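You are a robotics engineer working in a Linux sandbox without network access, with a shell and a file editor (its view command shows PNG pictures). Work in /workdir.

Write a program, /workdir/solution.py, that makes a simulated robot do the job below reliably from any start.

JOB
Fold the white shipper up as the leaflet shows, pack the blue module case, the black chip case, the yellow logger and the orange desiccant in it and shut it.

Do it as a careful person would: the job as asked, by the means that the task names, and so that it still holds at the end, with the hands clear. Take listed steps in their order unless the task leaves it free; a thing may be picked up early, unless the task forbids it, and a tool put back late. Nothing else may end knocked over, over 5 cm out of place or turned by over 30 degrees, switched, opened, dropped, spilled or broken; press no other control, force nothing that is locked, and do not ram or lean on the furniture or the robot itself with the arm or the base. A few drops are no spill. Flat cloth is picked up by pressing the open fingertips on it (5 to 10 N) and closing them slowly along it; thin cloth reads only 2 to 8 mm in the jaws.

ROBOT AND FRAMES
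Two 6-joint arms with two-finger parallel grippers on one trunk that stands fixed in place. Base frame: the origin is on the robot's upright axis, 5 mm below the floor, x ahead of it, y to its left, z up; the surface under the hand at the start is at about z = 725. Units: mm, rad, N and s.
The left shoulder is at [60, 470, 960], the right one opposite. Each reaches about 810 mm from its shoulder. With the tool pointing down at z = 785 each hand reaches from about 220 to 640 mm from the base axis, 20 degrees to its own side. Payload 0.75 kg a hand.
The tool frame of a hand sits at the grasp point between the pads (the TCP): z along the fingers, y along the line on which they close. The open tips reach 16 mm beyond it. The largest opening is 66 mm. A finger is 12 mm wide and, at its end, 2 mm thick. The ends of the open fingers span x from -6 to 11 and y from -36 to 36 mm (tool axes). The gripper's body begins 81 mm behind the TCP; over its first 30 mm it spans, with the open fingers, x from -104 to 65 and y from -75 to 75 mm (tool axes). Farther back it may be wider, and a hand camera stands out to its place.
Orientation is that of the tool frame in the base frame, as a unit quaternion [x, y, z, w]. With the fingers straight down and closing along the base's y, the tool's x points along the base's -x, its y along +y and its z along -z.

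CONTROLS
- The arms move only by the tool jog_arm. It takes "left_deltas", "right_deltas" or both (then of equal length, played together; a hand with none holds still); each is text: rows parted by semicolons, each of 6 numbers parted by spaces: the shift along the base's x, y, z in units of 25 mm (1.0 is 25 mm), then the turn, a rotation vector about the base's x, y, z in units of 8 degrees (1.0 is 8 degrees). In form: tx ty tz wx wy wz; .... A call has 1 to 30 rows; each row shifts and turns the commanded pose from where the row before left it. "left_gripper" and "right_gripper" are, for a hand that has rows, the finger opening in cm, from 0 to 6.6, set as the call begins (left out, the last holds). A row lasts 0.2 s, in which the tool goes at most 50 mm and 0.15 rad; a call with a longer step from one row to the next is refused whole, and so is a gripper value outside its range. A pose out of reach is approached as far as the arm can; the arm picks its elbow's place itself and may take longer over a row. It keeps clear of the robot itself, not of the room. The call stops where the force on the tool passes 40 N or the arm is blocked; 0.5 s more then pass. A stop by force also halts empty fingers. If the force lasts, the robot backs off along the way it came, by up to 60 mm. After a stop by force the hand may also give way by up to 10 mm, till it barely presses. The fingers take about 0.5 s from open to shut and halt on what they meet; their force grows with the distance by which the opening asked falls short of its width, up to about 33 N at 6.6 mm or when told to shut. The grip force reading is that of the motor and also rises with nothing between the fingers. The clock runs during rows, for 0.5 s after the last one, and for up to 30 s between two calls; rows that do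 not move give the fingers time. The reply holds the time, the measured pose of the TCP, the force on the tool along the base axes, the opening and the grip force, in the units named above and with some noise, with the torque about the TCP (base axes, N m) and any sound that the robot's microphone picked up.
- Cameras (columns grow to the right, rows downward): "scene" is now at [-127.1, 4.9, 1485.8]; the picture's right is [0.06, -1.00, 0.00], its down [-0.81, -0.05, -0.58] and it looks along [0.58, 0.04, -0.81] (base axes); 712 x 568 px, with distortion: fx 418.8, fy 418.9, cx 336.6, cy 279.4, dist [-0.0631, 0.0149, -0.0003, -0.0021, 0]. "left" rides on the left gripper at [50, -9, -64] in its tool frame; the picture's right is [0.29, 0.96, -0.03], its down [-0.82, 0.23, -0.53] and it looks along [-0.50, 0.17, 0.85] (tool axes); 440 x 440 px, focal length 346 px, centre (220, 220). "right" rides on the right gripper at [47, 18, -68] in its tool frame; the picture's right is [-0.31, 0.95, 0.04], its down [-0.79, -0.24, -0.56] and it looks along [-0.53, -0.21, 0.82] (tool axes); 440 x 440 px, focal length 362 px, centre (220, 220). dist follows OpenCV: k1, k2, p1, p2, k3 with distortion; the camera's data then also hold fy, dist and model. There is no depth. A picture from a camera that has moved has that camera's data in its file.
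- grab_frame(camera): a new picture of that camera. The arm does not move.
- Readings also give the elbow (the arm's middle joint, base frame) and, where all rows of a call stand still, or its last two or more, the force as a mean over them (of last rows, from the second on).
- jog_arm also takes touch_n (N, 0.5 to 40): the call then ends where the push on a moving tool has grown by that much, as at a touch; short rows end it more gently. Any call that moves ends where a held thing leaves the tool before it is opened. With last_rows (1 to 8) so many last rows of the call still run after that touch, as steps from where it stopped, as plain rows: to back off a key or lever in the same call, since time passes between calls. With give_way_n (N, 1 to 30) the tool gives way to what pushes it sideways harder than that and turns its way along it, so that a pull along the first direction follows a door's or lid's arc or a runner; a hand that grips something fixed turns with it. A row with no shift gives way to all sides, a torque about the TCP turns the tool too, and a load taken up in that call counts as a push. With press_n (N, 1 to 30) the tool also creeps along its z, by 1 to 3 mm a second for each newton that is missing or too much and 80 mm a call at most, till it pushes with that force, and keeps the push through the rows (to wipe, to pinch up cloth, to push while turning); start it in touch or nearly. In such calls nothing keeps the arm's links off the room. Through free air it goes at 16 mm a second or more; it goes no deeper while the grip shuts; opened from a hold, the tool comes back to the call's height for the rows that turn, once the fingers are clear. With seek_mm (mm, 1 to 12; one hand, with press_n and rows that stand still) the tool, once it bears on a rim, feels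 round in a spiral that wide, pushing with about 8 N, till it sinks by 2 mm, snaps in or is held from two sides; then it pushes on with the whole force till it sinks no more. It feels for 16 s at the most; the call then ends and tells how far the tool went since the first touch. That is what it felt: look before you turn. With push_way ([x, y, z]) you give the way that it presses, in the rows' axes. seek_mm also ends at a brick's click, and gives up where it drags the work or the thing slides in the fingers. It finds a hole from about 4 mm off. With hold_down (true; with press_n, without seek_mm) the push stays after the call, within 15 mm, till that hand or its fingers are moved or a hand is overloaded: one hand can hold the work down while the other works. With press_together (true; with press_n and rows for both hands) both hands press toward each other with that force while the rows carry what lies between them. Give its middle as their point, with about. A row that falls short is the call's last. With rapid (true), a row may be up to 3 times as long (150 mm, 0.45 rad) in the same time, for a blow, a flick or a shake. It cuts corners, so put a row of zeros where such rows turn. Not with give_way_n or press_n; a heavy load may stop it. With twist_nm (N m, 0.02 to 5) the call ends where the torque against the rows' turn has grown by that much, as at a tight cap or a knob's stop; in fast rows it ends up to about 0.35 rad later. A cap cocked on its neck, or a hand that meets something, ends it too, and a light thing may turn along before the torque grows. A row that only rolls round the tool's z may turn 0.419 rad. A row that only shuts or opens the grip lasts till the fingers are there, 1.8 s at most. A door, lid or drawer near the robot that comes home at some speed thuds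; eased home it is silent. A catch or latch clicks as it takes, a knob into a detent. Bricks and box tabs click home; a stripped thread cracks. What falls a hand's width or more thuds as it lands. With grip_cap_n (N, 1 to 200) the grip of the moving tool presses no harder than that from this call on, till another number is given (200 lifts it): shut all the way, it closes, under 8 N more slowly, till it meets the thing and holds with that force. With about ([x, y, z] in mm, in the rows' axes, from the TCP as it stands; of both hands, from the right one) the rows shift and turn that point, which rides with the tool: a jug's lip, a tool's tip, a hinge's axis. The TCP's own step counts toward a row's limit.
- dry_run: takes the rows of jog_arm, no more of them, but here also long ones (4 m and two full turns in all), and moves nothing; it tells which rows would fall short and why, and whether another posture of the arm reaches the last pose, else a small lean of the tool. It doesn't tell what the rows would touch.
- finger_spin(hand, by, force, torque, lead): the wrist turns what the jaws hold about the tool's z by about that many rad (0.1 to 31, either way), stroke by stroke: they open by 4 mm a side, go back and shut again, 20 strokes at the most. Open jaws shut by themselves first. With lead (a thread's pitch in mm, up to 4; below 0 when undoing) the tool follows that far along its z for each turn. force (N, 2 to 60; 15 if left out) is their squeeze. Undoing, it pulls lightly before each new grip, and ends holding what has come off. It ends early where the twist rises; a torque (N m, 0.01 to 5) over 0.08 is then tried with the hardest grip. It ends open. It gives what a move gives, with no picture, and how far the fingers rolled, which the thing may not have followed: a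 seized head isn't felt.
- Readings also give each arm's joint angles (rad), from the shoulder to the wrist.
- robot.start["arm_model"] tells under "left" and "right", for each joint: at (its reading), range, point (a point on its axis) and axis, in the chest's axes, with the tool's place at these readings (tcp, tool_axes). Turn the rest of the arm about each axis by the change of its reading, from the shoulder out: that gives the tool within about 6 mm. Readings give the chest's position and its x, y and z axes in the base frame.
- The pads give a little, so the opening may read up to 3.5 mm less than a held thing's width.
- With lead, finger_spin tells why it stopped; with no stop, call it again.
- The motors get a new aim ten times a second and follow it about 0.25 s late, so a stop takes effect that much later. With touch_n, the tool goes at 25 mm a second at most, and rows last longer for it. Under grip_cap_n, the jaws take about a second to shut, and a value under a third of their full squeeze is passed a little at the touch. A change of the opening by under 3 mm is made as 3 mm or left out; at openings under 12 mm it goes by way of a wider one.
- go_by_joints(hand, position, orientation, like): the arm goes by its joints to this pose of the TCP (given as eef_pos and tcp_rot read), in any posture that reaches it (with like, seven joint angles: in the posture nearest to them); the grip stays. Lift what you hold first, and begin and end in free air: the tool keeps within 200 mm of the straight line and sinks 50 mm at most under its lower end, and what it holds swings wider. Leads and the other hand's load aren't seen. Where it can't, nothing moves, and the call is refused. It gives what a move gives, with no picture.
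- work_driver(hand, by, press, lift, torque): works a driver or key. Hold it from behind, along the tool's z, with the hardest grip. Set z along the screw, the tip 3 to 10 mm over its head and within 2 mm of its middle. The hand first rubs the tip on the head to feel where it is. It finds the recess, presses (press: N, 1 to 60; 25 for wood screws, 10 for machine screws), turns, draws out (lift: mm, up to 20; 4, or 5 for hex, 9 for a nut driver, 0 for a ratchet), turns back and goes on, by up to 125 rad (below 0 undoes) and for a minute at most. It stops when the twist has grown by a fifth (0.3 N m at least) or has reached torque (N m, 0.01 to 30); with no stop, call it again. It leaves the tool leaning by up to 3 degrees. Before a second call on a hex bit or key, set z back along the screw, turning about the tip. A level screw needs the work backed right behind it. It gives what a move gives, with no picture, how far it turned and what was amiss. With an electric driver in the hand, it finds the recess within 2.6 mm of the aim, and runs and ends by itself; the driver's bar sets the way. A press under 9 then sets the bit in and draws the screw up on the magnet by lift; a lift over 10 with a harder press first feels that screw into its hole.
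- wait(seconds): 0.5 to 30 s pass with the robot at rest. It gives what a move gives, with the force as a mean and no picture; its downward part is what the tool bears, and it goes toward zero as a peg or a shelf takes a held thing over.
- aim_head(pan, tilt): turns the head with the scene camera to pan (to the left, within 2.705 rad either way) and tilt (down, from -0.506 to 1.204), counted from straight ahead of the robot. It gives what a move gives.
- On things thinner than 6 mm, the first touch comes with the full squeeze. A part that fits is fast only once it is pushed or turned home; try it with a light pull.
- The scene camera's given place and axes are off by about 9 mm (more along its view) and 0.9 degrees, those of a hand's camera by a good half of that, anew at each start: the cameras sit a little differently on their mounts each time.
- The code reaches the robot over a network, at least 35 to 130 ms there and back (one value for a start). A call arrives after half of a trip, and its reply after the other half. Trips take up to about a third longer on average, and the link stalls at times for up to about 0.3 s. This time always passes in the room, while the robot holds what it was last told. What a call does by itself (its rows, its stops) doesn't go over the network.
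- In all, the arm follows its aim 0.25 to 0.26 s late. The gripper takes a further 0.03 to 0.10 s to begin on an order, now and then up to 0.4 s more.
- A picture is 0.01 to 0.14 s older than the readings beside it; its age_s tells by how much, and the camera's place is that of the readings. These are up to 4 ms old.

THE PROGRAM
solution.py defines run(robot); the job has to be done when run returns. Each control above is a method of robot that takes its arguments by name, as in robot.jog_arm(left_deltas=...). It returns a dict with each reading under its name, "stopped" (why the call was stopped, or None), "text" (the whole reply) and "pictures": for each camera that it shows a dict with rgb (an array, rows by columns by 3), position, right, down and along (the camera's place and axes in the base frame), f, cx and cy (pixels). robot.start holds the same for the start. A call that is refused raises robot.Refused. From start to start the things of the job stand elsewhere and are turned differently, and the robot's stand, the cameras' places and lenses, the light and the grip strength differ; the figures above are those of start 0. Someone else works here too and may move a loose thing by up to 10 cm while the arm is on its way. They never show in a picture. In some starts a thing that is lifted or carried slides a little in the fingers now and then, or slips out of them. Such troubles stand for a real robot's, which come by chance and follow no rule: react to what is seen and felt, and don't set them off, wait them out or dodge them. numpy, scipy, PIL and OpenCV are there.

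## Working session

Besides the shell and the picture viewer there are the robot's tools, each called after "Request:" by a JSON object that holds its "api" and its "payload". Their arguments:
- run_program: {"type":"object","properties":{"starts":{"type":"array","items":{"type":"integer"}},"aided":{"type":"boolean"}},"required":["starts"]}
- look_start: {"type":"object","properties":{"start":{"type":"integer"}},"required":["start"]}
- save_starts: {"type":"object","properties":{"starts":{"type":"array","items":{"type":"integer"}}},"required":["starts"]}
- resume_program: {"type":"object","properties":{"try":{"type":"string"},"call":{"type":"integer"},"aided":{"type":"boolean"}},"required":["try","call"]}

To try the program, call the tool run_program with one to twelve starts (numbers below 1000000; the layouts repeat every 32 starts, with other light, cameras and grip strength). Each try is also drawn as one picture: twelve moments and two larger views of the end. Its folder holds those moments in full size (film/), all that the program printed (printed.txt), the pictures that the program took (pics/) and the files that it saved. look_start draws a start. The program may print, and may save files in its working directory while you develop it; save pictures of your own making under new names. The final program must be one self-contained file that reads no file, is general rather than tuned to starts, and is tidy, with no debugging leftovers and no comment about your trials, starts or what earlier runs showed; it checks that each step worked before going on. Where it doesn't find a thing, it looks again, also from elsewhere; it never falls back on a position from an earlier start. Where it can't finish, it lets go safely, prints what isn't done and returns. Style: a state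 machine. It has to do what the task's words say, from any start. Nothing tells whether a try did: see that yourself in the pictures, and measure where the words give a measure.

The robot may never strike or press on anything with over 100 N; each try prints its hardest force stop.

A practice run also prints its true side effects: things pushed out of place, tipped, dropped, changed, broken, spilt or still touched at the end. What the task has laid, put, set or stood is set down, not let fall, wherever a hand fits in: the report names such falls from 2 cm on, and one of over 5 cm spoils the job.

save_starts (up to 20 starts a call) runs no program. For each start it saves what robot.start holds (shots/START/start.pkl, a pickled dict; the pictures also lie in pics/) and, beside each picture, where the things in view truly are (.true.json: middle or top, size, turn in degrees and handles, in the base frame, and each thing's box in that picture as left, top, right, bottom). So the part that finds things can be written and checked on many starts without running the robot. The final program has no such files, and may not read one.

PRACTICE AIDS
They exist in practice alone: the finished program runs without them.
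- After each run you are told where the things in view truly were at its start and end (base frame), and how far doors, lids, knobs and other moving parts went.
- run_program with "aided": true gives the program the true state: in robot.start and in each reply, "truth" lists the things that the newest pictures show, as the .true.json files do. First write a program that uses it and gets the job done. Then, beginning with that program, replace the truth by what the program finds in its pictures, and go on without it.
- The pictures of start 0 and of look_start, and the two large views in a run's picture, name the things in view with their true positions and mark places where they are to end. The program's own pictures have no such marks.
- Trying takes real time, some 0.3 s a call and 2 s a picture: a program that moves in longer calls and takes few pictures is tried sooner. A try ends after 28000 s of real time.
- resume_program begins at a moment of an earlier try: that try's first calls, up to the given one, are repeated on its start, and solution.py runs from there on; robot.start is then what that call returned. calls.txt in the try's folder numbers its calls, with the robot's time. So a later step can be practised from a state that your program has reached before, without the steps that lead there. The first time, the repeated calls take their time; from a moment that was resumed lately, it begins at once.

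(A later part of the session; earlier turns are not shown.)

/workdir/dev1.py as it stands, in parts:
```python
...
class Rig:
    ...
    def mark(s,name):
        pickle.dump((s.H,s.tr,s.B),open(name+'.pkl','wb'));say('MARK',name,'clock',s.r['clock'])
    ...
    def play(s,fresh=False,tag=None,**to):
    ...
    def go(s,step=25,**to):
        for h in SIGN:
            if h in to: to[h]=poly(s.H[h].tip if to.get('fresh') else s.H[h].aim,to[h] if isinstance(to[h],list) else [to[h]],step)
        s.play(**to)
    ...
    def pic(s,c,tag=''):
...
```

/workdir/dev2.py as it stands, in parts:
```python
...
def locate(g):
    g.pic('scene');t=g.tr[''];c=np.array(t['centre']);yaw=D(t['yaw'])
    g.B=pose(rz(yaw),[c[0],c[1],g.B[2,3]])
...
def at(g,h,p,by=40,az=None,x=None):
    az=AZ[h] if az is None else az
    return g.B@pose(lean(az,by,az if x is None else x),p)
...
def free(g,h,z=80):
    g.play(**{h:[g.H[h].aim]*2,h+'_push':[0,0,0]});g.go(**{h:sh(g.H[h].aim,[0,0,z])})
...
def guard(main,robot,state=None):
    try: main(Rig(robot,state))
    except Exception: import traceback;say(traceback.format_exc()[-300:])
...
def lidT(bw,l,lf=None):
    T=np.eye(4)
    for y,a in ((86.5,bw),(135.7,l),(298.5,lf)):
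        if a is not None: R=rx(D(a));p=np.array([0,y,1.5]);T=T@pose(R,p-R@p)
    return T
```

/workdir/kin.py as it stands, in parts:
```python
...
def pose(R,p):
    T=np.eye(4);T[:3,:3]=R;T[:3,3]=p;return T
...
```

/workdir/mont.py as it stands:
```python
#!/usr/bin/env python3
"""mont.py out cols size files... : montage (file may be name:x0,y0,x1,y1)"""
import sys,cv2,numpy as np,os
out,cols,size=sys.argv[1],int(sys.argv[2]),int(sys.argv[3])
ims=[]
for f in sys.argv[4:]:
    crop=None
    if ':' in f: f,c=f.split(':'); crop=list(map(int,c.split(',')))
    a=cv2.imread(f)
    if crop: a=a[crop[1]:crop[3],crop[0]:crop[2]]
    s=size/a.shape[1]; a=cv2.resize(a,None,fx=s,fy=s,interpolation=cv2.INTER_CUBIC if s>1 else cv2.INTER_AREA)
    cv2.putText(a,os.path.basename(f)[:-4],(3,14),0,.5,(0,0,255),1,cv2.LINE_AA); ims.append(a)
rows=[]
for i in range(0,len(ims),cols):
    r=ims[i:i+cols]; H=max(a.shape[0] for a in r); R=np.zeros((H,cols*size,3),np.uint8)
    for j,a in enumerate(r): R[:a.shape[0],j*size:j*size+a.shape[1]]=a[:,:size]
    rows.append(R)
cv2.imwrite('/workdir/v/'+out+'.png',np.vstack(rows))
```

```bash
cd /workdir && cat kin.py && cat dev1.py
```

```text
import numpy as np
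from scipy.spatial.transform import Rotation as Rot
SHOULDER={'left':np.array([60.,470,960]),'right':np.array([60.,-470,960])}
SIGN={'left':-1.,'right':1.}
L1,A1,L2,L3=305.85,0.1959,300.,199.7
LO=np.array([-3.054,-1.815,0.035,-3.054,-1.832,-3.054]);HI=np.array([3.054,1.2217,3.106,3.054,2.199,3.054])
def rx(a): c,s=np.cos(a),np.sin(a); return np.array([[1,0,0],[0,c,-s],[0,s,c]])
def ry(a): c,s=np.cos(a),np.sin(a); return np.array([[c,0,s],[0,1,0],[-s,0,c]])
def rz(a): c,s=np.cos(a),np.sin(a); return np.array([[c,-s,0],[s,c,0],[0,0,1]])
def unit(v): v=np.asarray(v,float); return v/np.linalg.norm(v)
def pose(R,p):
    T=np.eye(4);T[:3,:3]=R;T[:3,3]=p;return T
def inv(T): return pose(T[:3,:3].T,-T[:3,:3].T@T[:3,3])
def app(T,p): return np.asarray(p,float)@T[:3,:3].T+T[:3,3]
def rv(w): return Rot.from_rotvec(w).as_matrix()
def vr(R): return Rot.from_matrix(R).as_rotvec()
def fk(h,q):
    s=SIGN[h];R0=rz(s*q[0])
    w=SHOULDER[h]+R0@(ry(q[1]+A1)[:,2]*L1+ry(q[1]+q[2])[:,2]*L2)
    R=R0@ry(q[1]+q[2])@rz(s*q[3])@ry(q[4])@rz(s*q[5])
    return pose(R,w+L3*R[:,2])
def ik(h,T,near=None):
    s=SIGN[h];d=T[:3,3]-L3*T[:3,2]-SHOULDER[h]
    D=np.linalg.norm(d)
    c=(D*D-L1*L1-L2*L2)/(2*L1*L2)
    if c>1: return None
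    b=np.arccos(c);a0=np.arctan2(d[1],d[0])
    q1=np.arctan2(np.hypot(d[0],d[1]),d[2])-np.arctan2(L2*np.sin(b),L1+L2*c)-A1
    q2=b+A1
    M=(rz(a0)@ry(q1+q2)).T@T[:3,:3]
    sols=[]
    for f in (1,-1):
        sols.append(np.array([s*a0,q1,q2,s*np.arctan2(f*M[1,2],f*M[0,2]),f*np.arccos(np.clip(M[2,2],-1,1)),s*np.arctan2(f*M[2,1],-f*M[2,0])]))
    if near is None: return sols[0]
    return min(sols,key=lambda q:np.abs(q-near).sum())
def ok(h,T,m=0.03):
    q=ik(h,T); return q is not None and (q>LO+m).all() and (q<HI-m).all()
def frame(z,x):
    z=unit(z);x=unit(np.asarray(x,float)-z*np.dot(x,z));return np.c_[x,np.cross(z,x),z]
def qof(r,h): return np.delete(np.array(r[h+'_joint angles'],float),2)
def Tof(r,h): return pose(Rot.from_quat(r[h+'_tcp_rot']).as_matrix(),r[h+'_eef_pos'])
def camT(p): return pose(Rot.from_matrix(np.c_[p['right'],p['down'],p['along']]).as_matrix(),p['position'])
def interp(A,B,t): return pose(rv(t*vr(B[:3,:3]@A[:3,:3].T))@A[:3,:3],A[:3,3]*(1-t)+t*B[:3,3])
D=np.radians
def chain(h,q):
    """joint points and axes, tool pose"""
    s=SIGN[h];R0=rz(s*q[0]);S=SHOULDER[h]
    e=S+R0@ry(q[1]+A1)[:,2]*L1;R2=R0@ry(q[1]+q[2]);w=e+R2[:,2]*L2;R3=R2@rz(s*q[3]);R=R3@ry(q[4])@rz(s*q[5])
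    return np.array([S,S,e,w,w,w]),np.array([[0,0,s],R0[:,1],R0[:,1],s*R2[:,2],R3[:,1],s*R[:,2]]),pose(R,w+L3*R[:,2])
def grav(h,q):
    P,A,T=chain(h,q);S,e,w=P[1],P[2],P[3]
    ms=[(1,.79,S+.7*(e-S)),(2,.32,e+.35*(w-e)),(3,.41,e+.84*(w-e)),(4,.115,app(T,[0,0,-153])),(5,.115,app(T,[0,0,-110])),(5,.42,app(T,[-34,0,-105])),(5,.17,app(T,[0,0,-50]))]
    return np.array([sum(m*9.81e-3*np.cross(c-P[j],[0,0,-1])@A[j] for k,m,c in ms if k>=j) for j in range(6)])
from kin import *
import pickle,os,cv2
np.set_printoptions(precision=1,suppress=True,linewidth=170)
TIP=pose(np.eye(3),[0,0,16.])
SAG=np.array([0,2.5,3,0,20,0])*1e-3
PLAY=np.array([3.5,16,4,4,4,4])*1e-3
KP=np.array([100.,265,227,30,70,10.4])
OFF7={'left':D([-2.62,-0.31,-0.28,6.76,1.01,0.04]),'right':D([-0.06,-0.08,0.1,0.21,-0.91,-3.04])}
def sh(T,d): return pose(T[:3,:3],T[:3,3]+np.asarray(d,float))
def line(A,B,step=30,turn=.11):
    n=int(np.ceil(max(1,np.linalg.norm(B[:3,3]-A[:3,3])/step,np.linalg.norm(vr(B[:3,:3]@A[:3,:3].T))/turn)))
    return [interp(A,B,(i+1)/n) for i in range(n)]
def poly(A,Ts,step=30,turn=.11):
    out=[]
    for T in Ts: out+=line(A,T,step,turn);A=T
    return out
LOG=open('out.txt' if 'runs' in os.getcwd() else '/dev/stdout','w')
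def say(*a): print(*a,file=LOG,flush=True)
class Hand:
    def __init__(s,h,r):
        s.h=h;s.off=OFF7[h].copy();s.cmd=Tof(r,h);s.dir=np.zeros(6);s.bias=np.zeros(6);s.read(r);s.aim=s.tip;s.push=np.zeros(3);s.next=None
    def read(s,r):
        s.q=qof(r,s.h);s.tip=fk(s.h,s.q+s.off)@TIP;s.F=np.array(r[s.h+'_ft_force']);s.w=r[s.h+'_gripper_width'];s.M=np.array(r[s.h+'_moment'])
    def joints(s,T,near=None):
        q=ik(s.h,T@inv(TIP),near)
        if q is None or (q-s.off<LO).any() or (q-s.off>HI).any(): raise ValueError(f'unreachable {s.h} {T[:3,3]} {q}')
        return q-s.off
    def rows(s,path,fresh):
        Q=[s.q if fresh else s.joints(s.aim,s.q)]
        for T in path: Q.append(s.joints(T,Q[-1]))
        Q=np.array(Q);out=[];s.qc=[]
        for k in range(len(Q)):
            k0=max(k-1,0)
            for j in range(6):
                d=Q[k0+1:k0+4,j]-Q[k0,j];m=np.nonzero(np.abs(d)>.002)[0]
                if len(m): s.dir[j]=np.sign(d[m[0]])
            P,A,T=chain(s.h,Q[k]);F=s.push if s.next is None else s.push+(s.next-s.push)*k/(len(Q)-1)
            qc=Q[k]-SAG*grav(s.h,Q[k])+PLAY*s.dir-s.bias+np.cross(A,(T@TIP)[:3,3]-P)@F*1e-3/KP;T=fk(s.h,qc);s.qc.append(qc)
            out.append(' '.join('%.5f'%v for v in np.r_[(T[:3,3]-s.cmd[:3,3])/25,np.degrees(vr(T[:3,:3]@s.cmd[:3,:3].T))/8]));s.cmd=T
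        s.aim=path[-1];s.qd=Q[-1];s.push=F;s.next=None
        return out
class Rig:
    def __init__(s,robot,state=None):
        s.robot=robot;s.r=robot.start;s.H={h:Hand(h,s.r) for h in SIGN};s.log=[];s.n=0;s.tr={};s.B=np.eye(4)
        if state: s.H,s.tr,s.B=pickle.load(open('/workdir/runs/'+state+'.pkl','rb'))
        else: s.see(robot.start)
        assert all(np.abs(H.q-qof(s.r,h)).max()<.01 for h,H in s.H.items()),'state mismatch'
        s.L,s.R=s.H['left'],s.H['right']
    def mark(s,name):
        pickle.dump((s.H,s.tr,s.B),open(name+'.pkl','wb'));say('MARK',name,'clock',s.r['clock'])
    def took(s,r):
        s.r=r
        for H in s.H.values(): H.read(r)
        x=[l for l in r['text'].split('\n') if not l.startswith(('left_','right_','chest','head','clock')) and 'joints allow' not in l and not l.startswith('stop')]
        if r['stopped']:
            for H in s.H.values(): H.cmd=Tof(r,H.h)
        if x or r['stopped']: say('  !!',r['stopped'],x)
    def jump(s,h,T):
        H=s.H[h];q=H.joints(T);C=fk(h,q)
        s.took(s.robot.go_by_joints(hand=h,position=list(C[:3,3]),orientation=list(Rot.from_matrix(C[:3,:3]).as_quat()),like=list(np.insert(q,2,0))))
        H.cmd=C;H.aim=T;s.log.append(dict(kind='jump',h=h,qc=[q],q=H.q,r=s.r))
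    def play(s,fresh=False,tag=None,**to):
        for h in SIGN:
            if h+'_push' in to: s.H[h].next=s.B[:3,:3]@np.array(to.pop(h+'_push'),float)
        kw={k:to.pop(k) for k in list(to) if k not in SIGN}
        n=max(map(len,to.values()))
        R={h:s.H[h].rows(P+[P[-1]]*(n-len(P)),fresh) for h,P in to.items()}
        for i in range(0,n+1,30):
            s.took(s.robot.jog_arm(**{h+'_deltas':'; '.join(R[h][i:i+30]) for h in R},**kw))
            for h in R: s.log.append(dict(kind='move',h=h,qc=s.H[h].qc[i:i+30],q=s.H[h].q,tag=tag,F=s.H[h].F,M=s.H[h].M,dir=s.H[h].dir.copy(),qd=s.H[h].qd))
        if tag:
            for h in R: H=s.H[h];say(tag,h[0],'aim',app(inv(s.B),H.aim[:3,3]),'err',s.B[:3,:3].T@(H.tip[:3,3]-H.aim[:3,3]),'F',(s.B[:3,:3].T@H.F).round(),'w',H.w)
    def go(s,step=25,**to):
        for h in SIGN:
            if h in to: to[h]=poly(s.H[h].tip if to.get('fresh') else s.H[h].aim,to[h] if isinstance(to[h],list) else [to[h]],step)
        s.play(**to)
    def see(s,g):
        now={t['name'].replace('white shipper','').strip():t for t in g['truth']};s.tr.update(now)
        if '' in now:
            t=now[''];yaw=D(t['yaw'])
            s.Bt=pose(rz(yaw),np.array(t['centre'])-[0,0,1.5])
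            if s.B[2,3]==0: s.B=s.Bt
        return now
    def pic(s,c,tag=''):
        g=s.robot.grab_frame(camera=c);now=s.see(g);s.n+=1;p=g['pictures'][c];a=p['rgb'][...,::-1]
        if c=='scene':
            from vis0 import proj
            u=proj(p,camT(p),app(s.B,[0,30,30])).astype(int);a=a[max(0,u[1]-130):u[1]+110,max(0,u[0]-140):u[0]+140]
        else: a=a[::-1,::-1]
        cv2.imwrite(f'p{s.n:02d}{c[0]}_{tag}.png',a)
        ab=lambda n:''.join(w[0] for w in n.split())
        say('   pic',s.n,c[0],tag,*([now['']['centre'],now['']['yaw'],now['']['tilt']] if '' in now else []),' '.join(f"{ab(n)}={t['now']:.1f}" for n,t in sorted(now.items()) if abs(t.get('now',0))>.5))
        return p
    def save(s): pickle.dump(s.log,open('log.pkl','wb'))
def lean(toward,by,x):
    """tool orientation: wrist displaced toward azimuth 'toward' by angle 'by'; tool x at azimuth x before leaning"""
    a=D(toward);return rv(D(by)*np.array([-np.sin(a),np.cos(a),0]))@frame([0,0,-1],[np.cos(D(x)),np.sin(D(x)),0])
class Flap:
    """frame at a crease: u outward, z up"""
    def __init__(s,B,p,out,lam,xaz):
        s.B=B;s.p=np.r_[p,0.];s.u=np.array([np.cos(D(out)),np.sin(D(out)),0]);s.ax=np.cross(s.u,[0,0,1]);s.R0=lean(xaz if lam>0 else xaz+180,abs(lam),xaz)
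    def at(s,u,z,phi,off=0):
        R=rv(D(phi)*s.ax)
        return s.B@pose(R@s.R0,s.p+u*s.u+[0,0,z]+off*R@s.u)
def radial(h,p,by,roll=0,side=0):
    d=SHOULDER[h]-p;az=np.degrees(np.arctan2(d[1],d[0]));u=unit([d[0],d[1],0])
    return pose(rv(D(side)*u)@lean(az,by,az)@rz(D(roll)),p)
```

```bash
cd /workdir && cat dev2.py && cat last.sh && cat geo.py
```

```text
from dev1 import *
AZ={'left':90,'right':-90}
def locate(g):
    g.pic('scene');t=g.tr[''];c=np.array(t['centre']);yaw=D(t['yaw'])
    g.B=pose(rz(yaw),[c[0],c[1],g.B[2,3]])
def ang(g,n): return g.tr[n]['now']
def at(g,h,p,by=40,az=None,x=None):
    az=AZ[h] if az is None else az
    return g.B@pose(lean(az,by,az if x is None else x),p)
def hold(g,h,x,y,by=40,P=18):
    z=3+9*np.sin(D(by))
    g.go(**{h:[at(g,h,[x,y,80],by),at(g,h,[x,y,z+9],by)],h+'_gripper':0})
    g.go(**{h:at(g,h,[x,y,z+1],by)},step=3)
    g.play(**{h:[g.H[h].aim]*4,h+'_push':[0,0,-P]},tag='hold')
def free(g,h,z=80):
    g.play(**{h:[g.H[h].aim]*2,h+'_push':[0,0,0]});g.go(**{h:sh(g.H[h].aim,[0,0,z])})
def away(g,h): g.go(**{h:at(g,h,[-20,-SIGN[h]*330,130],10)},step=40)
def pinch(g,h,f,L=49,roll=35,cap=12,P=20,to=None):
    a=62-L;w=lambda p:a*np.cos(D(p))+np.sqrt(L**2-(a*np.sin(D(p)))**2)
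    g.go(**{h:[f.at(-a,80,-2,33),f.at(-a,12,-2,33)],h+'_gripper':6.6},step=35)
    g.go(**{h:f.at(-a,3.5,-2,33)},step=3)
    g.play(**{h:[f.at(-a,3.5,-2,33)]*4,h+'_push':[0,0,-P]},tag='press')
    g.play(**{h:[f.at(-a,3.5,-2,31.5)]*3+[f.at(-a,3.5,p,w(p)/2) for p in np.arange(0,roll+.1,2.5)],h+'_gripper':0},grip_cap_n=cap,tag='roll');g.pic(h)
    if to is not None:
        g.play(**{h:line(g.H[h].aim,f.at(-1,7,roll,24),2.5),h+'_push':[0,0,0]},tag='lift');g.pic(h)
        g.play(**{h:[b@inv(f.B)@g.H[h].aim for b in line(f.B,to,8,.03)]},tag='carry');g.pic(h);f.B=to;a=1
    g.play(**{h:[g.H[h].aim]*2,h+'_push':[0,0,0],h+'_gripper':min(6.6,g.H[h].w/10+.5)})
    g.go(**{h:f.at(-a,30,roll-15,33)})
    g.go(**{h:f.at(-a,80,0,33),h+'_gripper':6.6},grip_cap_n=200);g.pic(h)
def push(g,h,f,a0,a1,r=38,lam=37,L=49,dwell=10,roll=0):
    f.R0=rv(D(roll)*f.ax)@f.R0;f.p=f.p-[0,0,20*np.sin(D(roll))]
    dz=4;arc=lambda a:f.at(r*np.cos(D(a))+1.5*np.sin(D(a)),1.5+r*np.sin(D(a))-1.5*np.cos(D(a))+dz,0,-26)
    u=L*np.cos(D(a0));z=max(7,r*np.sin(D(a0))-6)+dz;H=g.H[h]
    g.go(**{h:[f.at(u+9,80,0,-26),f.at(u+9,z,0,-26)],h+"_gripper":5.2},step=25)
    g.play(**{h:line(H.aim,f.at(u-3,z,0,-26),4)+[arc(a) for a in np.arange(a0+5,a1+.1,5)]});a=a1
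    for i in range(6):
        p=app(inv(g.B),H.tip[:3,3])-f.p;m=np.degrees(np.arctan2(p[2]-dz-1.5,p@f.u+26))+2.4;say('  cmd',a,'meas',round(m,1),'r',np.hypot(p[2]-dz-1.5,p@f.u+26).round(),H.F)
        if m>a1-2: break
        b=a+min(12,a1-m);g.play(**{h:[arc(x) for x in np.linspace(a,b,3)]});a=b
    g.robot.wait(seconds=dwell);g.pic(h)
    g.play(**{h:[arc(a) for a in np.arange(a,70,-7)]})
    g.go(**{h:sh(g.H[h].aim,[0,0,45])})
def ear(g,h,sx,sy,a1,r=42,z=17,by=33,dwell=9,a0=0):
    def arc(a,gap=3):
        c,s=np.cos(D(a)),np.sin(D(a));R=lean(AZ[h],by,AZ[h])
        return g.B@pose(R,np.array([sx*(101.5-r*s+gap*c-27),sy*(83.2+r*c+(gap+3)*s),z]))
    g.go(**{h:[sh(arc(a0,28),[0,0,60]),arc(a0,28)],h+'_gripper':5.4},step=25)
    g.play(**{h:line(arc(a0,28),arc(a0),6)+[arc(a) for a in np.arange(a0,a1+.1,7.5)]},tag='ear');g.robot.wait(seconds=dwell);g.pic(h)
    g.play(**{h:[arc(a,6) for a in np.arange(a1,65,-12)]})
    g.go(**{h:sh(g.H[h].aim,[0,0,60])})
def grab(g,h,f,a0,to,L=49,cap=25):
    ue=L*np.cos(D(a0));s=L*np.sin(D(a0))-3
    g.go(**{h:[f.at(ue/2,70,0),f.at(ue/2,12,0)],h+'_gripper':min(6.6,ue/10+1.2)},step=35)
    g.go(**{h:f.at(ue/2,4,0)},step=3,tag='down')
    P=[f.at(ue/2,4,0)]*2+[f.at(L*np.cos(D(a))-s/np.tan(D(a))/2,1+L*np.sin(D(a))-s,0) for a in np.arange(a0,80,6)]
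    g.play(**{h:P,h+'_gripper':0},grip_cap_n=cap,tag='grab');g.pic('scene')
    g.play(**{h:[b@inv(f.B)@g.H[h].aim for b in line(f.B,to,8,.03)]},tag='carry');g.pic('scene');f.B=to
    g.play(**{h:[g.H[h].aim]*2,h+'_gripper':6.6})
    g.go(**{h:sh(g.H[h].aim,[0,0,50])},grip_cap_n=200);g.pic(h)
def guard(main,robot,state=None):
    try: main(Rig(robot,state))
    except Exception: import traceback;say(traceback.format_exc()[-300:])
def roll_pt(fw,b,r):
    e=lambda a:np.array([np.cos(D(a)),np.sin(D(a))])
    return np.array([0,1.5])+49*e(fw)+6.9*e(fw+b/2)+r*e(fw+b)+1.5*e(fw+b-90)
def pinch2(g,h,f,L=49,a=10,roll=35,cap=12,P=20,r0=-2):
    H=g.H[h]
    def now():
        T=inv(g.B)@H.tip;z=T[:3,2];phi=np.degrees(np.arctan2(z@f.u,-z[2]));p=T[:3,3]-f.p
        return np.array([p@f.u-H.w/2*np.cos(D(phi)),p[2]-H.w/2*np.sin(D(phi)),phi,H.w])
    g.go(**{h:[f.at(-a,80,r0,33),f.at(-a,12,r0,33)],h+'_gripper':6.6},step=35)
    g.go(**{h:f.at(-a,3.5,r0,33)},step=3);say('down',now())
    g.play(**{h:[f.at(-a,3.5,r0,33)]*4,h+'_push':[0,0,-P]});say('press',now())
    g.play(**{h:[f.at(-a,3.5,r0,x) for x in (32,(33+(L+a)/2)/2,(L+a)/2)],h+'_gripper':(L+a-6)/10},grip_cap_n=24);say('shut',now())
    u=now()[0];a=H.w-L;w=lambda p:a*np.cos(D(p))+np.sqrt(L**2-(a*np.sin(D(p)))**2)
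    g.play(**{h:[f.at(u,3.5,p,w(p)/2) for p in np.arange(0,roll+.1,2.5)],h+'_gripper':(H.w-7)/10},grip_cap_n=cap);say('roll',now());g.pic(h)
    g.play(**{h:[H.aim],h+'_push':[0,0,-6]});say('eased',now())
    g.play(**{h:[sh(H.aim,[0,0,2])],h+'_push':[0,0,0],h+'_gripper':min(6.6,g.H[h].w/10+.5)})
    g.go(**{h:f.at(u,30,roll-15,33)})
    g.go(**{h:f.at(u,80,0,33),h+'_gripper':6.6},grip_cap_n=200)
def lidT(bw,l,lf=None):
    T=np.eye(4)
    for y,a in ((86.5,bw),(135.7,l),(298.5,lf)):
        if a is not None: R=rx(D(a));p=np.array([0,y,1.5]);T=T@pose(R,p-R@p)
    return T
#!/bin/bash
# last.sh [cols size] : show out.txt of the newest run and montage its p*.png
rm -f /workdir/v/a.png; d=$(ls -d /workdir/runs/*/ | tail -1); cd $d; echo $d; cat out.txt; ls p[0-9]*.png >/dev/null 2>&1 && /workdir/mont.py a ${1:-4} ${2:-330} p[0-9]*.png
grep MARK out.txt | while read a n c t; do echo "$n -> call $(grep " $t s" calls.txt | tail -1)"; done
from dev1 import lean,TIP,sh,line,poly
from kin import *
from scipy.spatial import ConvexHull
import itertools
def box(x,y,z): return np.array(list(itertools.product(x,y,z)),float)
class Cx:
    def __init__(s,V,ds=8):
        s.V=V=np.asarray(V,float);H=ConvexHull(V);s.E=np.unique(H.equations.round(4),axis=0);P=[V]
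        for a,b in {tuple(sorted(e)) for t in H.simplices for e in itertools.combinations(t,2)}:
            n=int(np.linalg.norm(V[a]-V[b])/ds)
            if n: P.append(np.linspace(V[a],V[b],n+2)[1:-1])
        s.P=np.vstack(P);s.c=V.mean(0);s.r=np.linalg.norm(V-s.c,axis=1).max()
def dist(a,Ta,b,Tb,cap=40):
    if np.linalg.norm(app(Ta,a.c)-app(Tb,b.c))-a.r-b.r>cap: return cap
    M=inv(Tb)@Ta
    return min(cap,(app(M,a.P)@b.E[:,:3].T+b.E[:,3]).max(1).min(),(app(inv(M),b.P)@a.E[:,:3].T+a.E[:,3]).max(1).min())
FV=np.vstack([box([-5,5],[0,2],[0]),box([-26,17],[4,23],[-51]),box([-32,23],[5,25],[-66]),box([-25,16],[6,26],[-90])])
FING=[Cx(FV,5),Cx(FV*[1,-1,1],5)]
BODY=dict(rail=Cx(box([-38,16],[-75,75],[-115,-88]),15),cam=Cx(box([15,65],[-28,28],[-110,-78]),15),motor=Cx(box([-42,25],[-25,25],[-236,-100]),20),d405=Cx(box([-106,-40],[-25,25],[-165,-110]),15))
FORE=Cx(box([-25,25],[-35,35],[0,300]),30)
def parts(h,T,w):
    out={'f+':(FING[0],T@pose(np.eye(3),[0,w/2,0])),'f-':(FING[1],T@pose(np.eye(3),[0,-w/2,0]))}
    out.update({k:(v,T) for k,v in BODY.items()})
    q=ik(h,T@inv(TIP))
    if q is not None:
        P,A,_=chain(h,q);out['fore']=(FORE,pose(frame(P[3]-P[2],np.cross(A[4],P[3]-P[2])),P[2]))
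    return out,q
def reach(h,T):
    q=ik(h,T@inv(TIP));Dd=np.linalg.norm(app(T,[0,0,-215.7])-SHOULDER[h])
    if q is None: return dict(far=595-Dd)
    return dict(far=595-Dd,lim=min(200*(HI-q-[0,.03,0,.15,.1,.15]).min(),200*(q-LO-[0,0,0,.15,0,.15]).min()),sing=100*(q[4]-.15))
def plate(pts): return Cx([[x,y,z] for x,y in pts for z in (0,3)],10)
def sym(p): return p+[(-x,y) for x,y in p[::-1]]
PAN={'base':(None,None,None,plate(sym([(101.5,-86.6),(101.5,86.5)]))),
 'fw':('base',[0,-86.6],[-1,0],plate(sym([(103,-135.6),(103,-86.6)]))),'wt':('fw',[0,-135.6],[-1,0],plate(sym([(99,-142.5),(99,-135.6)]))),
 'iw':('wt',[0,-142.5],[-1,0],plate(sym([(96,-190.2),(99,-142.5)]))),'bw':('base',[0,86.5],[1,0],plate(sym([(101,86.5),(101,135.7)]))),
 'l':('bw',[0,135.7],[1,0],plate(sym([(97,135.7),(97,298.5)]))),'lf':('l',[0,298.5],[1,0],plate(sym([(92,298.5),(80.7,338.9)])))}
for s,n in ((1,'r'),(-1,'l')):
    m=lambda p:plate([(s*x,y) for x,y in p])
    PAN[n+'s']=('base',[s*101.5,0],[0,-s],m([(101.5,-83.2),(150.4,-83.2),(150.4,83.2),(101.5,83.2)]))
    PAN[n+'fe']=(n+'s',[0,-83.2],[-1,0],m([(104.7,-83.2),(104.7,-143.7),(138.7,-143.7),(148.5,-124),(148.5,-83.2)]))
    PAN[n+'be']=(n+'s',[0,83.2],[1,0],m([(104.7,83.2),(104.7,138.7),(138.5,138.7),(148.5,119),(148.5,83.2)]))
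    PAN[n+'lw']=('l',[s*97,0],[0,-s],m([(97,141),(108,144),(120,155),(138,186),(138,275.4),(97,291.8)]))
def panels(ang):
    T={'base':np.eye(4)}
    for n,(par,p,a,_) in PAN.items():
        if par: R=rv(D(ang.get(n,0))*np.r_[a,0.]);p=np.r_[p,1.5];T[n]=T[par]@pose(R,p-R@p)
    return T
PLAT=Cx(box([-100,200],[-600,600],[795,835]),25);LEAF=Cx([[625,y,720] for y in(-350,350)]+[[820,y,z] for y in (-350,350) for z in (720,990)],40)
def clear(h,T,w,B,ang=None,other=None,skip=()):
    P,q=parts(h,T,w);out=reach(h,T);I=np.eye(4)
    out['plat']=min(dist(c,t,PLAT,I) for c,t in P.values());out['leaf']=min(dist(c,t,LEAF,I) for c,t in P.values())
    out['table']=min(app(t,c.V)[:,2].min()-B[2,3] for k,(c,t) in P.items() if k[0:2] not in('f+','f-'))
    if ang is not None:
        for n,Tn in panels(ang).items():
            for k,(c,t) in P.items():
                if (k,n) not in skip and not(k in('f+','f-') and n in skip): out[k+':'+n]=dist(c,t,PAN[n][3],B@Tn)
    if other is not None:
        O,_=parts(*other)
        for k,(c,t) in P.items():
            for k2,(c2,t2) in O.items(): out[k+'|'+k2]=dist(c,t,c2,t2)
    return out
def worst(ds,n=4):
    m={}
    for d in ds:
        for k,v in d.items(): m[k]=min(v,m.get(k,99))
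    return ' '.join(f'{k}={v:.0f}' for k,v in sorted(m.items(),key=lambda x:x[1])[:n])
```

```bash
cd /workdir && ./last.sh && ls start0/pics pics | head -30
```

```text
/workdir/runs/046_start7/
ear l aim [-50.9  49.8  17. ] err [ 5.5  4.7 -1.7] F [-2.  7.  4.] w 54.9
   pic 1 l  [411.0, -59.0, 717.0] 1.0 0 fw=89.5 iw=97.8 lbe=148.4 llw=97.7 ls=88.9 lf=96.7 rlw=99.6 rs=88.9 wt=81.2
   pic 2 s  [411.0, -59.0, 717.0] 1.0 0 fw=89.5 iw=97.8 lbe=88.4 llw=97.7 ls=88.9 rbe=96.8 rs=88.9 wt=81.2
MARK be clock 623.6
lift l aim [  0.  222.2 157.1] err [ 1.1  1.3 -0.5] F [-7. 12.  0.] w 2.2
   pic 3 s  [411.0, -58.0, 717.0] 1.0 0 fw=89.5 iw=97.8 lbe=88.4 llw=97.7 ls=88.9 l=13.4 lf=98.1 rbe=96.7 rlw=99.6 rs=88.9 wt=81.2
   pic 4 s  [411.0, -58.0, 717.0] 1.0 0 bw=7.6 fw=89.5 iw=97.8 lbe=88.4 ls=88.9 l=-1.7 lf=96.8 rbe=96.7 rs=88.9 wt=81.2
MARK up clock 644.9
in l aim [  0. 259.  32.] err [-1.9  1.6 -1.2] F [-6.  5.  9.] w 65.7
   pic 5 l  [411.0, -58.0, 717.0] 1.0 0 fw=89.5 iw=97.8 llw=97.7 ls=88.9 lf=98.6 rfe=89.6 rlw=99.6 rs=88.9 wt=81.2
a l aim [  0.  148.3 195.8] err [ 2.4  3.9 -4.1] F [-5.  5.  2.] w 65.9
   pic 6 s  [411.0, -58.0, 717.0] 1.0 0 fw=89.5 iw=97.8 llw=97.7 ls=88.9 l=11.6 lf=96.8 rfe=89.6 rlw=99.6 rs=88.9 wt=81.2
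b l aim [  0.   25.2 197.8] err [ 4.7  3.  -2.1] F [-7.  9. -1.] w 65.9
   pic 7 s  [411.0, -58.0, 717.0] 1.0 0 bw=90.5 fw=89.5 iw=97.8 ls=88.9 l=14.8 lf=96.8 rfe=89.6 rlw=99.6 rs=88.8 wt=81.2
MARK half clock 657.9
be -> call 262 623.6 s jog_arm
up -> call 271 644.9 s jog_arm
half -> call 277 657.9 s jog_arm
pics:

start0/pics:
000_left.json
000_left.png
000_right.json
000_right.png
000_scene.json
000_scene.png
```

View /workdir/v/a.png

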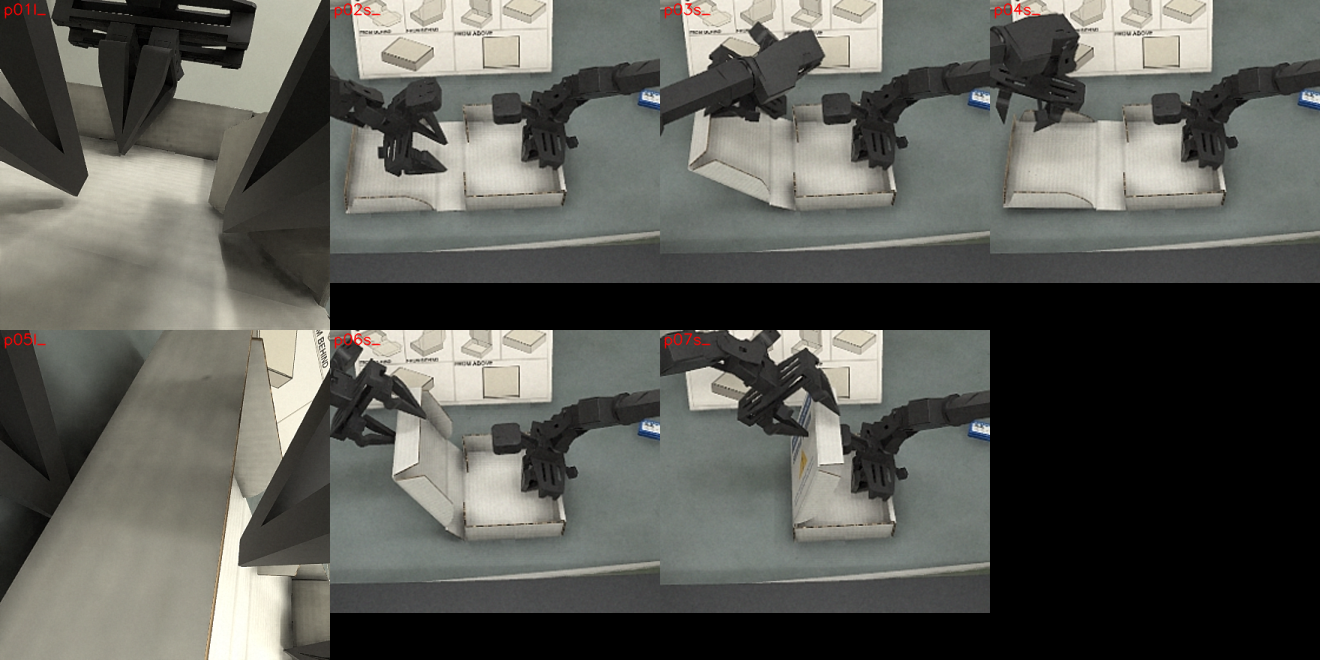

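View /workdir/start0/pics/000_scene.png

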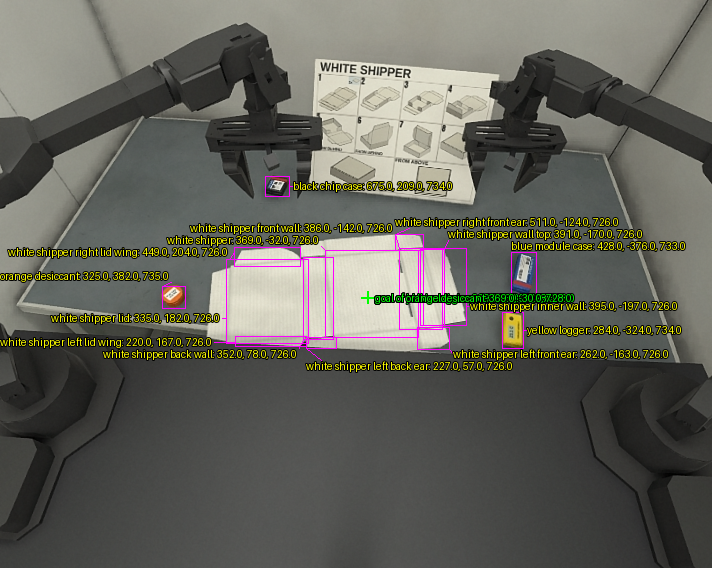

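```bash
cd /workdir && cat > solution.py <<'E'
import sys; sys.path.insert(0,'/workdir')
from dev2 import *
def main(g):
    K=lambda bw,l,by,s=278,d=0,w=66:at(g,'left',app(lidT(bw,l),[0,s,d]),by,90,180)@pose(np.eye(3),[0,-w/2,0])
    g.robot.wait(seconds=10)
    g.play(left=[K(t,3+.75*t,min(55,55-(t-40)/2)) for t in range(64,14,-3)],tag='back');g.pic('scene')
    free(g,'right',70);locate(g);g.mark('rest')
    R=lambda z:at(g,'right',[0,-72,z],64,-90,180)
    g.go(right=[at(g,'right',[0,-90,110],30,-90,180),R(85),R(62)]);g.go(right=R(53),step=3)
    g.play(right=[R(53)]*4,right_push=[0,0,-20],tag='ridge');g.pic('scene');g.mark('ridge')
def run(robot): guard(main,robot,'046_start7/half')
E
```

```text
(no output)
```

Request:
{"api": "resume_program", "payload": {"try": "046_start7", "call": 277, "aided": true}}

```text
start 7: the program ran to its end; ended at 684 s after 10 calls; force stops 0; side effects: shipper roll is still touched; picture: runs/047_start7/film.png
truly, at the start (base frame, mm): white shipper middle [443.0, -56.0, 717.0], turned 11.0 degrees; blue module case middle [545.0, -388.0, 723.0], turned -109.0 degrees; white shipper inside top [443.0, -55.0, 718.0], turned 11.0 degrees; black chip case middle [335.0, 446.0, 724.0], turned 71.0 degrees; yellow logger middle [459.0, -474.0, 724.0], turned 98.0 degrees; orange desiccant middle [458.0, 402.0, 724.0], turned -28.0 degrees; white shipper left front ear middle [340.0, -190.0, 717.0], turned to -0.0 degrees (shut 90.0, open 0.0); white shipper front wall middle [463.0, -166.0, 717.0], turned to -0.0 degrees (shut 90.0, open 0.0); white shipper wall top middle [469.0, -193.0, 717.0], turned to -0.0 degrees (shut 90.0, open 0.0); white shipper inner wall middle [474.0, -220.0, 717.0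], turned to -0.0 degrees (shut 90.0, open 0.0); white shipper left side middle [319.0, -80.0, 717.0], turned to 0.0 degrees (shut 90.0, open 0.0); white shipper lid middle [403.0, 157.0, 717.0], turned to 0.0 degrees (shut 90.0, open 0.0); white shipper lid flap middle [384.0, 257.0, 717.0], turned to 0.0 degrees (shut 90.0, open 0.0); white shipper left lid wing middle [288.0, 139.0, 717.0], turned to 0.0 degrees (shut 90.0, open 0.0); white shipper back wall middle [422.0, 53.0, 717.0], turned to -0.0 degrees (shut 90.0, open 0.0); white shipper right lid wing middle [516.0, 182.0, 717.0], turned to 0.0 degrees (shut 90.0, open 0.0)
truly, at the end (base frame, mm): white shipper middle [410.0, -55.0, 717.0], turned 1.0 degrees; blue module case middle [545.0, -388.0, 723.0], turned -109.0 degrees; white shipper inside top [410.0, -54.0, 718.0], turned 1.0 degrees; black chip case middle [335.0, 446.0, 724.0], turned 71.0 degrees; yellow logger middle [459.0, -474.0, 724.0], turned 98.0 degrees; orange desiccant middle [458.0, 402.0, 724.0], turned -28.0 degrees; white shipper wall top middle [412.0, -139.0, 766.0], turned to 89.8 degrees (shut 90.0, open 0.0); white shipper lid flap middle [407.0, 194.0, 851.0], turned to 96.9 degrees (shut 90.0, open 0.0); white shipper front wall middle [412.0, -142.0, 741.0], turned to 89.9 degrees (shut 90.0, open 0.0); white shipper inner wall middle [412.0, -135.0, 742.0], turned to 90.8 degrees (shut 90.0, open 0.0); white shipper lid middle [407.0, 139.0, 790.0], turned to -0.8 degrees (shut 90.0, open 0.0); white shipper right front ear middle [484.0, -138.0, 742.0], turned to 89.6 degrees (shut 90.0, open 0.0); white shipper right lid wing middle [501.0, 133.0, 808.0], turned to 99.6 degrees (shut 90.0, open 0.0); white shipper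 left lid wing middle [313.0, 130.0, 808.0], turned to 97.6 degrees (shut 90.0, open 0.0); white shipper left side middle [309.0, -57.0, 741.0], turned to 89.2 degrees (shut 90.0, open 0.0); white shipper right side middle [512.0, -54.0, 741.0], turned to 89.2 degrees (shut 90.0, open 0.0)
truly, parts that move: white shipper left front ear turns from 90 (shut) to 0 (open) degrees: -0 at the start, -0 to -0 on the way, -0 at the end; white shipper front wall turns from 90 (shut) to 0 (open) degrees: -0 at the start, -0 to 89.9 on the way, 89.9 at the end; white shipper wall top turns from 90 (shut) to 0 (open) degrees: -0 at the start, -0 to 89.8 on the way, 89.8 at the end; white shipper inner wall turns from 90 (shut) to 0 (open) degrees: -0 at the start, -0 to 97.9 on the way, 90.8 at the end; white shipper left side turns from 90 (shut) to 0 (open) degrees: 0 at the start, 0 to 89.2 on the way, 89.2 at the end; white shipper lid turns from 90 (shut) to 0 (open) degrees: 0 at the start, -1.7 to 14.8 on the way, -0.8 at the end; white shipper lid flap turns from 90 (shut) to 0 (open) degrees: 0 at the start, 0 to 101 on the way, 96.9 at the end; white shipper left lid wing turns from 90 (shut) to 0 (open) degrees: 0 at the start, 0 to 98.2 on the way, 97.6 at the end
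```

```bash
cd /workdir && ./last.sh
```

```text
/workdir/runs/047_start7/
back l aim [  0.  237.6 114.1] err [ 2.2 -0.5 -0.7] F [ 1. -2.  2.] w 65.9
   pic 1 s  [411.0, -58.0, 717.0] 1.0 0 fw=89.5 iw=97.8 llw=97.7 ls=88.9 l=-0.8 lf=96.9 rfe=89.6 rlw=99.6 rs=88.8 wt=81.2
   pic 2 s  [410.0, -56.0, 717.0] 1.0 0 fw=89.5 iw=97.9 llw=97.6 ls=88.9 l=-0.8 lf=96.9 rfe=89.6 rlw=99.6 rs=88.8 wt=81.2
MARK rest clock 675.5
ridge r aim [ -0. -72.  53.] err [-0.3  1.1 -1.6] F [-1.  2. 28.] w 0.0
   pic 3 s  [410.0, -55.0, 717.0] 1.0 0 fw=89.9 iw=90.8 llw=97.6 ls=89.2 l=-0.8 lf=96.9 rfe=89.6 rlw=99.6 rs=89.2 wt=89.7
MARK ridge clock 683.9
rest -> call 282 675.5 s jog_arm
ridge -> call 286 683.9 s jog_arm
```

```bash
cd /workdir && cat > solution.py <<'E'
import sys; sys.path.insert(0,'/workdir')
from dev2 import *
def main(g):
    K=lambda bw,l,by,s=283,d=0,w=30:at(g,'left',app(lidT(bw,l),[0,s,d]),by,90,180)@pose(np.eye(3),[0,-w/2,0])
    def path(*P,n=12): return [K(*(np.array(a)+(np.array(b)-a)*(i+1)/n)) for a,b in zip(P,P[1:]) for i in range(n)]
    g.play(left=[K(33,1,65,280,0,66)]*2);g.play(left=path((33,1,65,280,0,66),(45,4,65,282,0,30),n=6),left_gripper=3,tag='v');g.pic('scene')
    g.play(left=path((45,4,65,282),(60,20,55,280)),tag='a');g.pic('scene');g.pic('right')
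    g.play(left=path((60,20,55,280),(88,35,35,272)),tag='b');g.pic('scene');g.pic('right');g.mark('b')
    g.play(left=path((88,35,35,272),(89,70,35,272)),tag='c');g.pic('scene');g.pic('right');g.mark('c')
def run(robot): guard(main,robot,'047_start7/ridge')
E
```

```text
(no output)
```

Request:
{"api": "resume_program", "payload": {"try": "047_start7", "call": 286, "aided": true}}

```text
start 7: the program ran to its end; ended at 684 s after 1 calls; force stops 0; side effects: shipper roll is still touched; picture: runs/048_start7/film.png
truly, at the start (base frame, mm): white shipper middle [443.0, -56.0, 717.0], turned 11.0 degrees; blue module case middle [545.0, -388.0, 723.0], turned -109.0 degrees; white shipper inside top [443.0, -55.0, 718.0], turned 11.0 degrees; black chip case middle [335.0, 446.0, 724.0], turned 71.0 degrees; yellow logger middle [459.0, -474.0, 724.0], turned 98.0 degrees; orange desiccant middle [458.0, 402.0, 724.0], turned -28.0 degrees; white shipper left front ear middle [340.0, -190.0, 717.0], turned to -0.0 degrees (shut 90.0, open 0.0); white shipper front wall middle [463.0, -166.0, 717.0], turned to -0.0 degrees (shut 90.0, open 0.0); white shipper wall top middle [469.0, -193.0, 717.0], turned to -0.0 degrees (shut 90.0, open 0.0); white shipper inner wall middle [474.0, -220.0, 717.0], turned to -0.0 degrees (shut 90.0, open 0.0); white shipper left side middle [319.0, -80.0, 717.0], turned to 0.0 degrees (shut 90.0, open 0.0); white shipper lid middle [403.0, 157.0, 717.0], turned to 0.0 degrees (shut 90.0, open 0.0); white shipper lid flap middle [384.0, 257.0, 717.0], turned to 0.0 degrees (shut 90.0, open 0.0); white shipper left lid wing middle [288.0, 139.0, 717.0], turned to 0.0 degrees (shut 90.0, open 0.0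); white shipper back wall middle [422.0, 53.0, 717.0], turned to -0.0 degrees (shut 90.0, open 0.0); white shipper right lid wing middle [516.0, 182.0, 717.0], turned to 0.0 degrees (shut 90.0, open 0.0)
truly, at the end (base frame, mm): white shipper middle [410.0, -55.0, 717.0], turned 1.0 degrees; blue module case middle [545.0, -388.0, 723.0], turned -109.0 degrees; white shipper inside top [410.0, -54.0, 718.0], turned 1.0 degrees; black chip case middle [335.0, 446.0, 724.0], turned 71.0 degrees; yellow logger middle [459.0, -474.0, 724.0], turned 98.0 degrees; orange desiccant middle [458.0, 402.0, 724.0], turned -28.0 degrees; white shipper wall top middle [412.0, -139.0, 766.0], turned to 89.8 degrees (shut 90.0, open 0.0); white shipper lid flap middle [407.0, 194.0, 851.0], turned to 96.9 degrees (shut 90.0, open 0.0); white shipper front wall middle [412.0, -142.0, 741.0], turned to 89.9 degrees (shut 90.0, open 0.0); white shipper inner wall middle [412.0, -135.0, 742.0], turned to 90.8 degrees (shut 90.0, open 0.0); white shipper lid middle [407.0, 139.0, 790.0], turned to -0.8 degrees (shut 90.0, open 0.0); white shipper right lid wing middle [501.0, 133.0, 808.0], turned to 99.6 degrees (shut 90.0, open 0.0); white shipper left lid wing middle [313.0, 130.0, 808.0], turned to 97.6 degrees (shut 90.0, open 0.0); white shipper left side middle [309.0, -57.0, 741.0], turned to 89.2 degrees (shut 90.0, open 0.0); white shipper right side middle [512.0, -54.0, 741.0], turned to 89.2 degrees (shut 90.0, open 0.0); white shipper back wall middle [409.0, 51.0, 731.0], turned to 34.6 degrees (shut 90.0, open 0.0)
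truly, parts that move: white shipper left front ear turns from 90 (shut) to 0 (open) degrees: -0 at the start, -0 to -0 on the way, -0 at the end; white shipper front wall turns from 90 (shut) to 0 (open) degrees: -0 at the start, -0 to 89.9 on the way, 89.9 at the end; white shipper wall top turns from 90 (shut) to 0 (open) degrees: -0 at the start, -0 to 89.8 on the way, 89.8 at the end; white shipper inner wall turns from 90 (shut) to 0 (open) degrees: -0 at the start, -0 to 97.9 on the way, 90.8 at the end; white shipper left side turns from 90 (shut) to 0 (open) degrees: 0 at the start, 0 to 89.2 on the way, 89.2 at the end; white shipper lid turns from 90 (shut) to 0 (open) degrees: 0 at the start, -0.8 to 14.8 on the way, -0.8 at the end; white shipper lid flap turns from 90 (shut) to 0 (open) degrees: 0 at the start, 0 to 96.9 on the way, 96.9 at the end; white shipper left lid wing turns from 90 (shut) to 0 (open) degrees: 0 at the start, 0 to 97.7 on the way, 97.6 at the end
```

```bash
cd /workdir && ./last.sh
```

```text
/workdir/runs/048_start7/
^^^^^^^^^^^^^^^^^^^^^^^^^^^^^^^^^^^^^^^^^^^^^^^
           ~~~~~~~~~~~~^^
Refused: row 2 steps farther than a row can; nothing moved
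```

View /workdir/v/a.png

```text
The path /workdir/v/a.png does not exist. Please provide a valid path.
```

```bash
cd /workdir && sed -i 's/g.play(left=\[K(33,1,65,280,0,66)\]\*2)/g.go(left=K(31,1,65,280,0,66))/' solution.py
```

```text
(no output)
```

Request:
{"api": "resume_program", "payload": {"try": "047_start7", "call": 286, "aided": true}}

```text
start 7: the program ran to its end; ended at 698 s after 12 calls; force stops 0; side effects: shipper flap is still touched; shipper roll is still touched; picture: runs/049_start7/film.png
truly, at the start (base frame, mm): white shipper middle [443.0, -56.0, 717.0], turned 11.0 degrees; blue module case middle [545.0, -388.0, 723.0], turned -109.0 degrees; white shipper inside top [443.0, -55.0, 718.0], turned 11.0 degrees; black chip case middle [335.0, 446.0, 724.0], turned 71.0 degrees; yellow logger middle [459.0, -474.0, 724.0], turned 98.0 degrees; orange desiccant middle [458.0, 402.0, 724.0], turned -28.0 degrees; white shipper left front ear middle [340.0, -190.0, 717.0], turned to -0.0 degrees (shut 90.0, open 0.0); white shipper front wall middle [463.0, -166.0, 717.0], turned to -0.0 degrees (shut 90.0, open 0.0); white shipper wall top middle [469.0, -193.0, 717.0], turned to -0.0 degrees (shut 90.0, open 0.0); white shipper inner wall middle [474.0, -220.0, 717.0], turned to -0.0 degrees (shut 90.0, open 0.0); white shipper left side middle [319.0, -80.0, 717.0], turned to 0.0 degrees (shut 90.0, open 0.0); white shipper lid middle [403.0, 157.0, 717.0], turned to 0.0 degrees (shut 90.0, open 0.0); white shipper lid flap middle [384.0, 257.0, 717.0], turned to 0.0 degrees (shut 90.0, open 0.0); white shipper left lid wing middle [288.0, 139.0, 717.0], turned to 0.0 degrees (shut 90.0, open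 0.0); white shipper back wall middle [422.0, 53.0, 717.0], turned to -0.0 degrees (shut 90.0, open 0.0); white shipper right lid wing middle [516.0, 182.0, 717.0], turned to 0.0 degrees (shut 90.0, open 0.0)
truly, at the end (base frame, mm): white shipper middle [412.0, -56.0, 717.0], turned 0.0 degrees; blue module case middle [545.0, -388.0, 723.0], turned -109.0 degrees; white shipper inside top [412.0, -55.0, 718.0], turned 0.0 degrees; black chip case middle [335.0, 446.0, 724.0], turned 71.0 degrees; yellow logger middle [459.0, -474.0, 724.0], turned 98.0 degrees; orange desiccant middle [458.0, 402.0, 724.0], turned -28.0 degrees; white shipper wall top middle [412.0, -140.0, 766.0], turned to 91.6 degrees (shut 90.0, open 0.0); white shipper lid flap middle [412.0, -106.0, 840.0], turned to -24.3 degrees (shut 90.0, open 0.0); white shipper front wall middle [412.0, -143.0, 741.0], turned to 89.8 degrees (shut 90.0, open 0.0); white shipper inner wall middle [412.0, -136.0, 742.0], turned to 87.6 degrees (shut 90.0, open 0.0); white shipper lid middle [412.0, -19.0, 792.0], turned to 98.0 degrees (shut 90.0, open 0.0); white shipper left side middle [310.0, -57.0, 741.0], turned to 89.6 degrees (shut 90.0, open 0.0); white shipper left lid wing middle [321.0, -29.0, 777.0], turned to 111.1 degrees (shut 90.0, open 0.0); white shipper right side middle [513.0, -56.0, 741.0], turned to 89.6 degrees (shut 90.0, open 0.0); white shipper right lid wing middle [503.0, -28.0, 776.0], turned to 108.1 degrees (shut 90.0, open 0.0); white shipper left back ear middle [317.0, 0.0, 741.0], turned to 164.2 degrees (shut 90.0, open 0.0)
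truly, parts that move: white shipper left front ear turns from 90 (shut) to 0 (open) degrees: -0 at the start, -0 to -0 on the way, -0 at the end; white shipper front wall turns from 90 (shut) to 0 (open) degrees: -0 at the start, -0 to 90 on the way, 89.8 at the end; white shipper wall top turns from 90 (shut) to 0 (open) degrees: -0 at the start, -0 to 92.9 on the way, 91.6 at the end; white shipper inner wall turns from 90 (shut) to 0 (open) degrees: -0 at the start, -0 to 91 on the way, 87.6 at the end; white shipper left side turns from 90 (shut) to 0 (open) degrees: 0 at the start, 0 to 89.6 on the way, 89.6 at the end; white shipper lid turns from 90 (shut) to 0 (open) degrees: 0 at the start, -27.7 to 98 on the way, 98 at the end; white shipper lid flap turns from 90 (shut) to 0 (open) degrees: 0 at the start, -24.3 to 96.9 on the way, -24.3 at the end; white shipper left lid wing turns from 90 (shut) to 0 (open) degrees: 0 at the start, 0 to 111.1 on the way, 111.1 at the end
```

```bash
cd /workdir && ./last.sh
```

```text
/workdir/runs/049_start7/
v l aim [ -0.  212.1 159.3] err [ 1.6  7.1 -3.8] F [-2.  5. -5.] w 43.8
   pic 1 s  [411.0, -56.0, 718.0] 1.0 1 fw=90.0 iw=87.7 llw=97.6 ls=89.6 l=-11.6 lf=92.0 rbe=96.7 rlw=99.6 rs=89.6 wt=92.9
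a l aim [ -0.  129.  198.2] err [4.  6.  3.9] F [-10.  15.  12.] w 48.2
   pic 2 s  [412.0, -56.0, 717.0] 0.0 0 bw=90.8 fw=89.6 iw=87.6 llw=97.6 ls=89.5 l=-27.7 lf=74.9 rlw=99.6 rs=89.6 wt=92.9
   pic 3 r  [412.0, -56.0, 717.0] 0.0 0 bw=90.8 fw=89.6 iw=87.6 llw=97.6 ls=89.5 l=-27.6 lf=74.9 rlw=99.6 rs=89.6 wt=92.9
  !! stopped in row 11 (left hand): the held thing left the tool; the commanded pose is now the measured one []
b l aim [  0.    3.  174.4] err [ 2.3 17.  21.8] F [-2.  3.  2.] w 32.1
   pic 4 s  [412.0, -57.0, 717.0] 0.0 0 fw=89.9 iw=87.6 lbe=121.4 llw=98.3 ls=89.6 l=75.6 lf=9.0 rlw=99.6 rs=89.6 wt=91.6
   pic 5 r  [412.0, -57.0, 717.0] 0.0 0 fw=89.9 iw=87.6 lbe=121.4 llw=98.4 ls=89.6 l=75.6 lf=9.0 rlw=99.6 rs=89.6 wt=91.6
MARK b clock 694.2
c l aim [ -0.  -51.6 109.5] err [ 2.4 -5.4 18.7] F [-6.  9.  4.] w 30.9
   pic 6 s  [412.0, -56.0, 717.0] 0.0 0 fw=89.8 iw=87.6 lbe=164.2 llw=111.1 ls=89.6 l=97.9 lf=-24.2 rlw=108.1 rs=89.6 wt=91.6
   pic 7 r  [412.0, -56.0, 717.0] 0.0 0 fw=89.8 iw=87.6 lbe=164.2 llw=111.1 ls=89.6 l=97.9 lf=-24.2 rlw=108.1 rs=89.6 wt=91.6
MARK c clock 697.8
b -> call 293 694.2 s jog_arm
c -> call 296 697.8 s jog_arm
```

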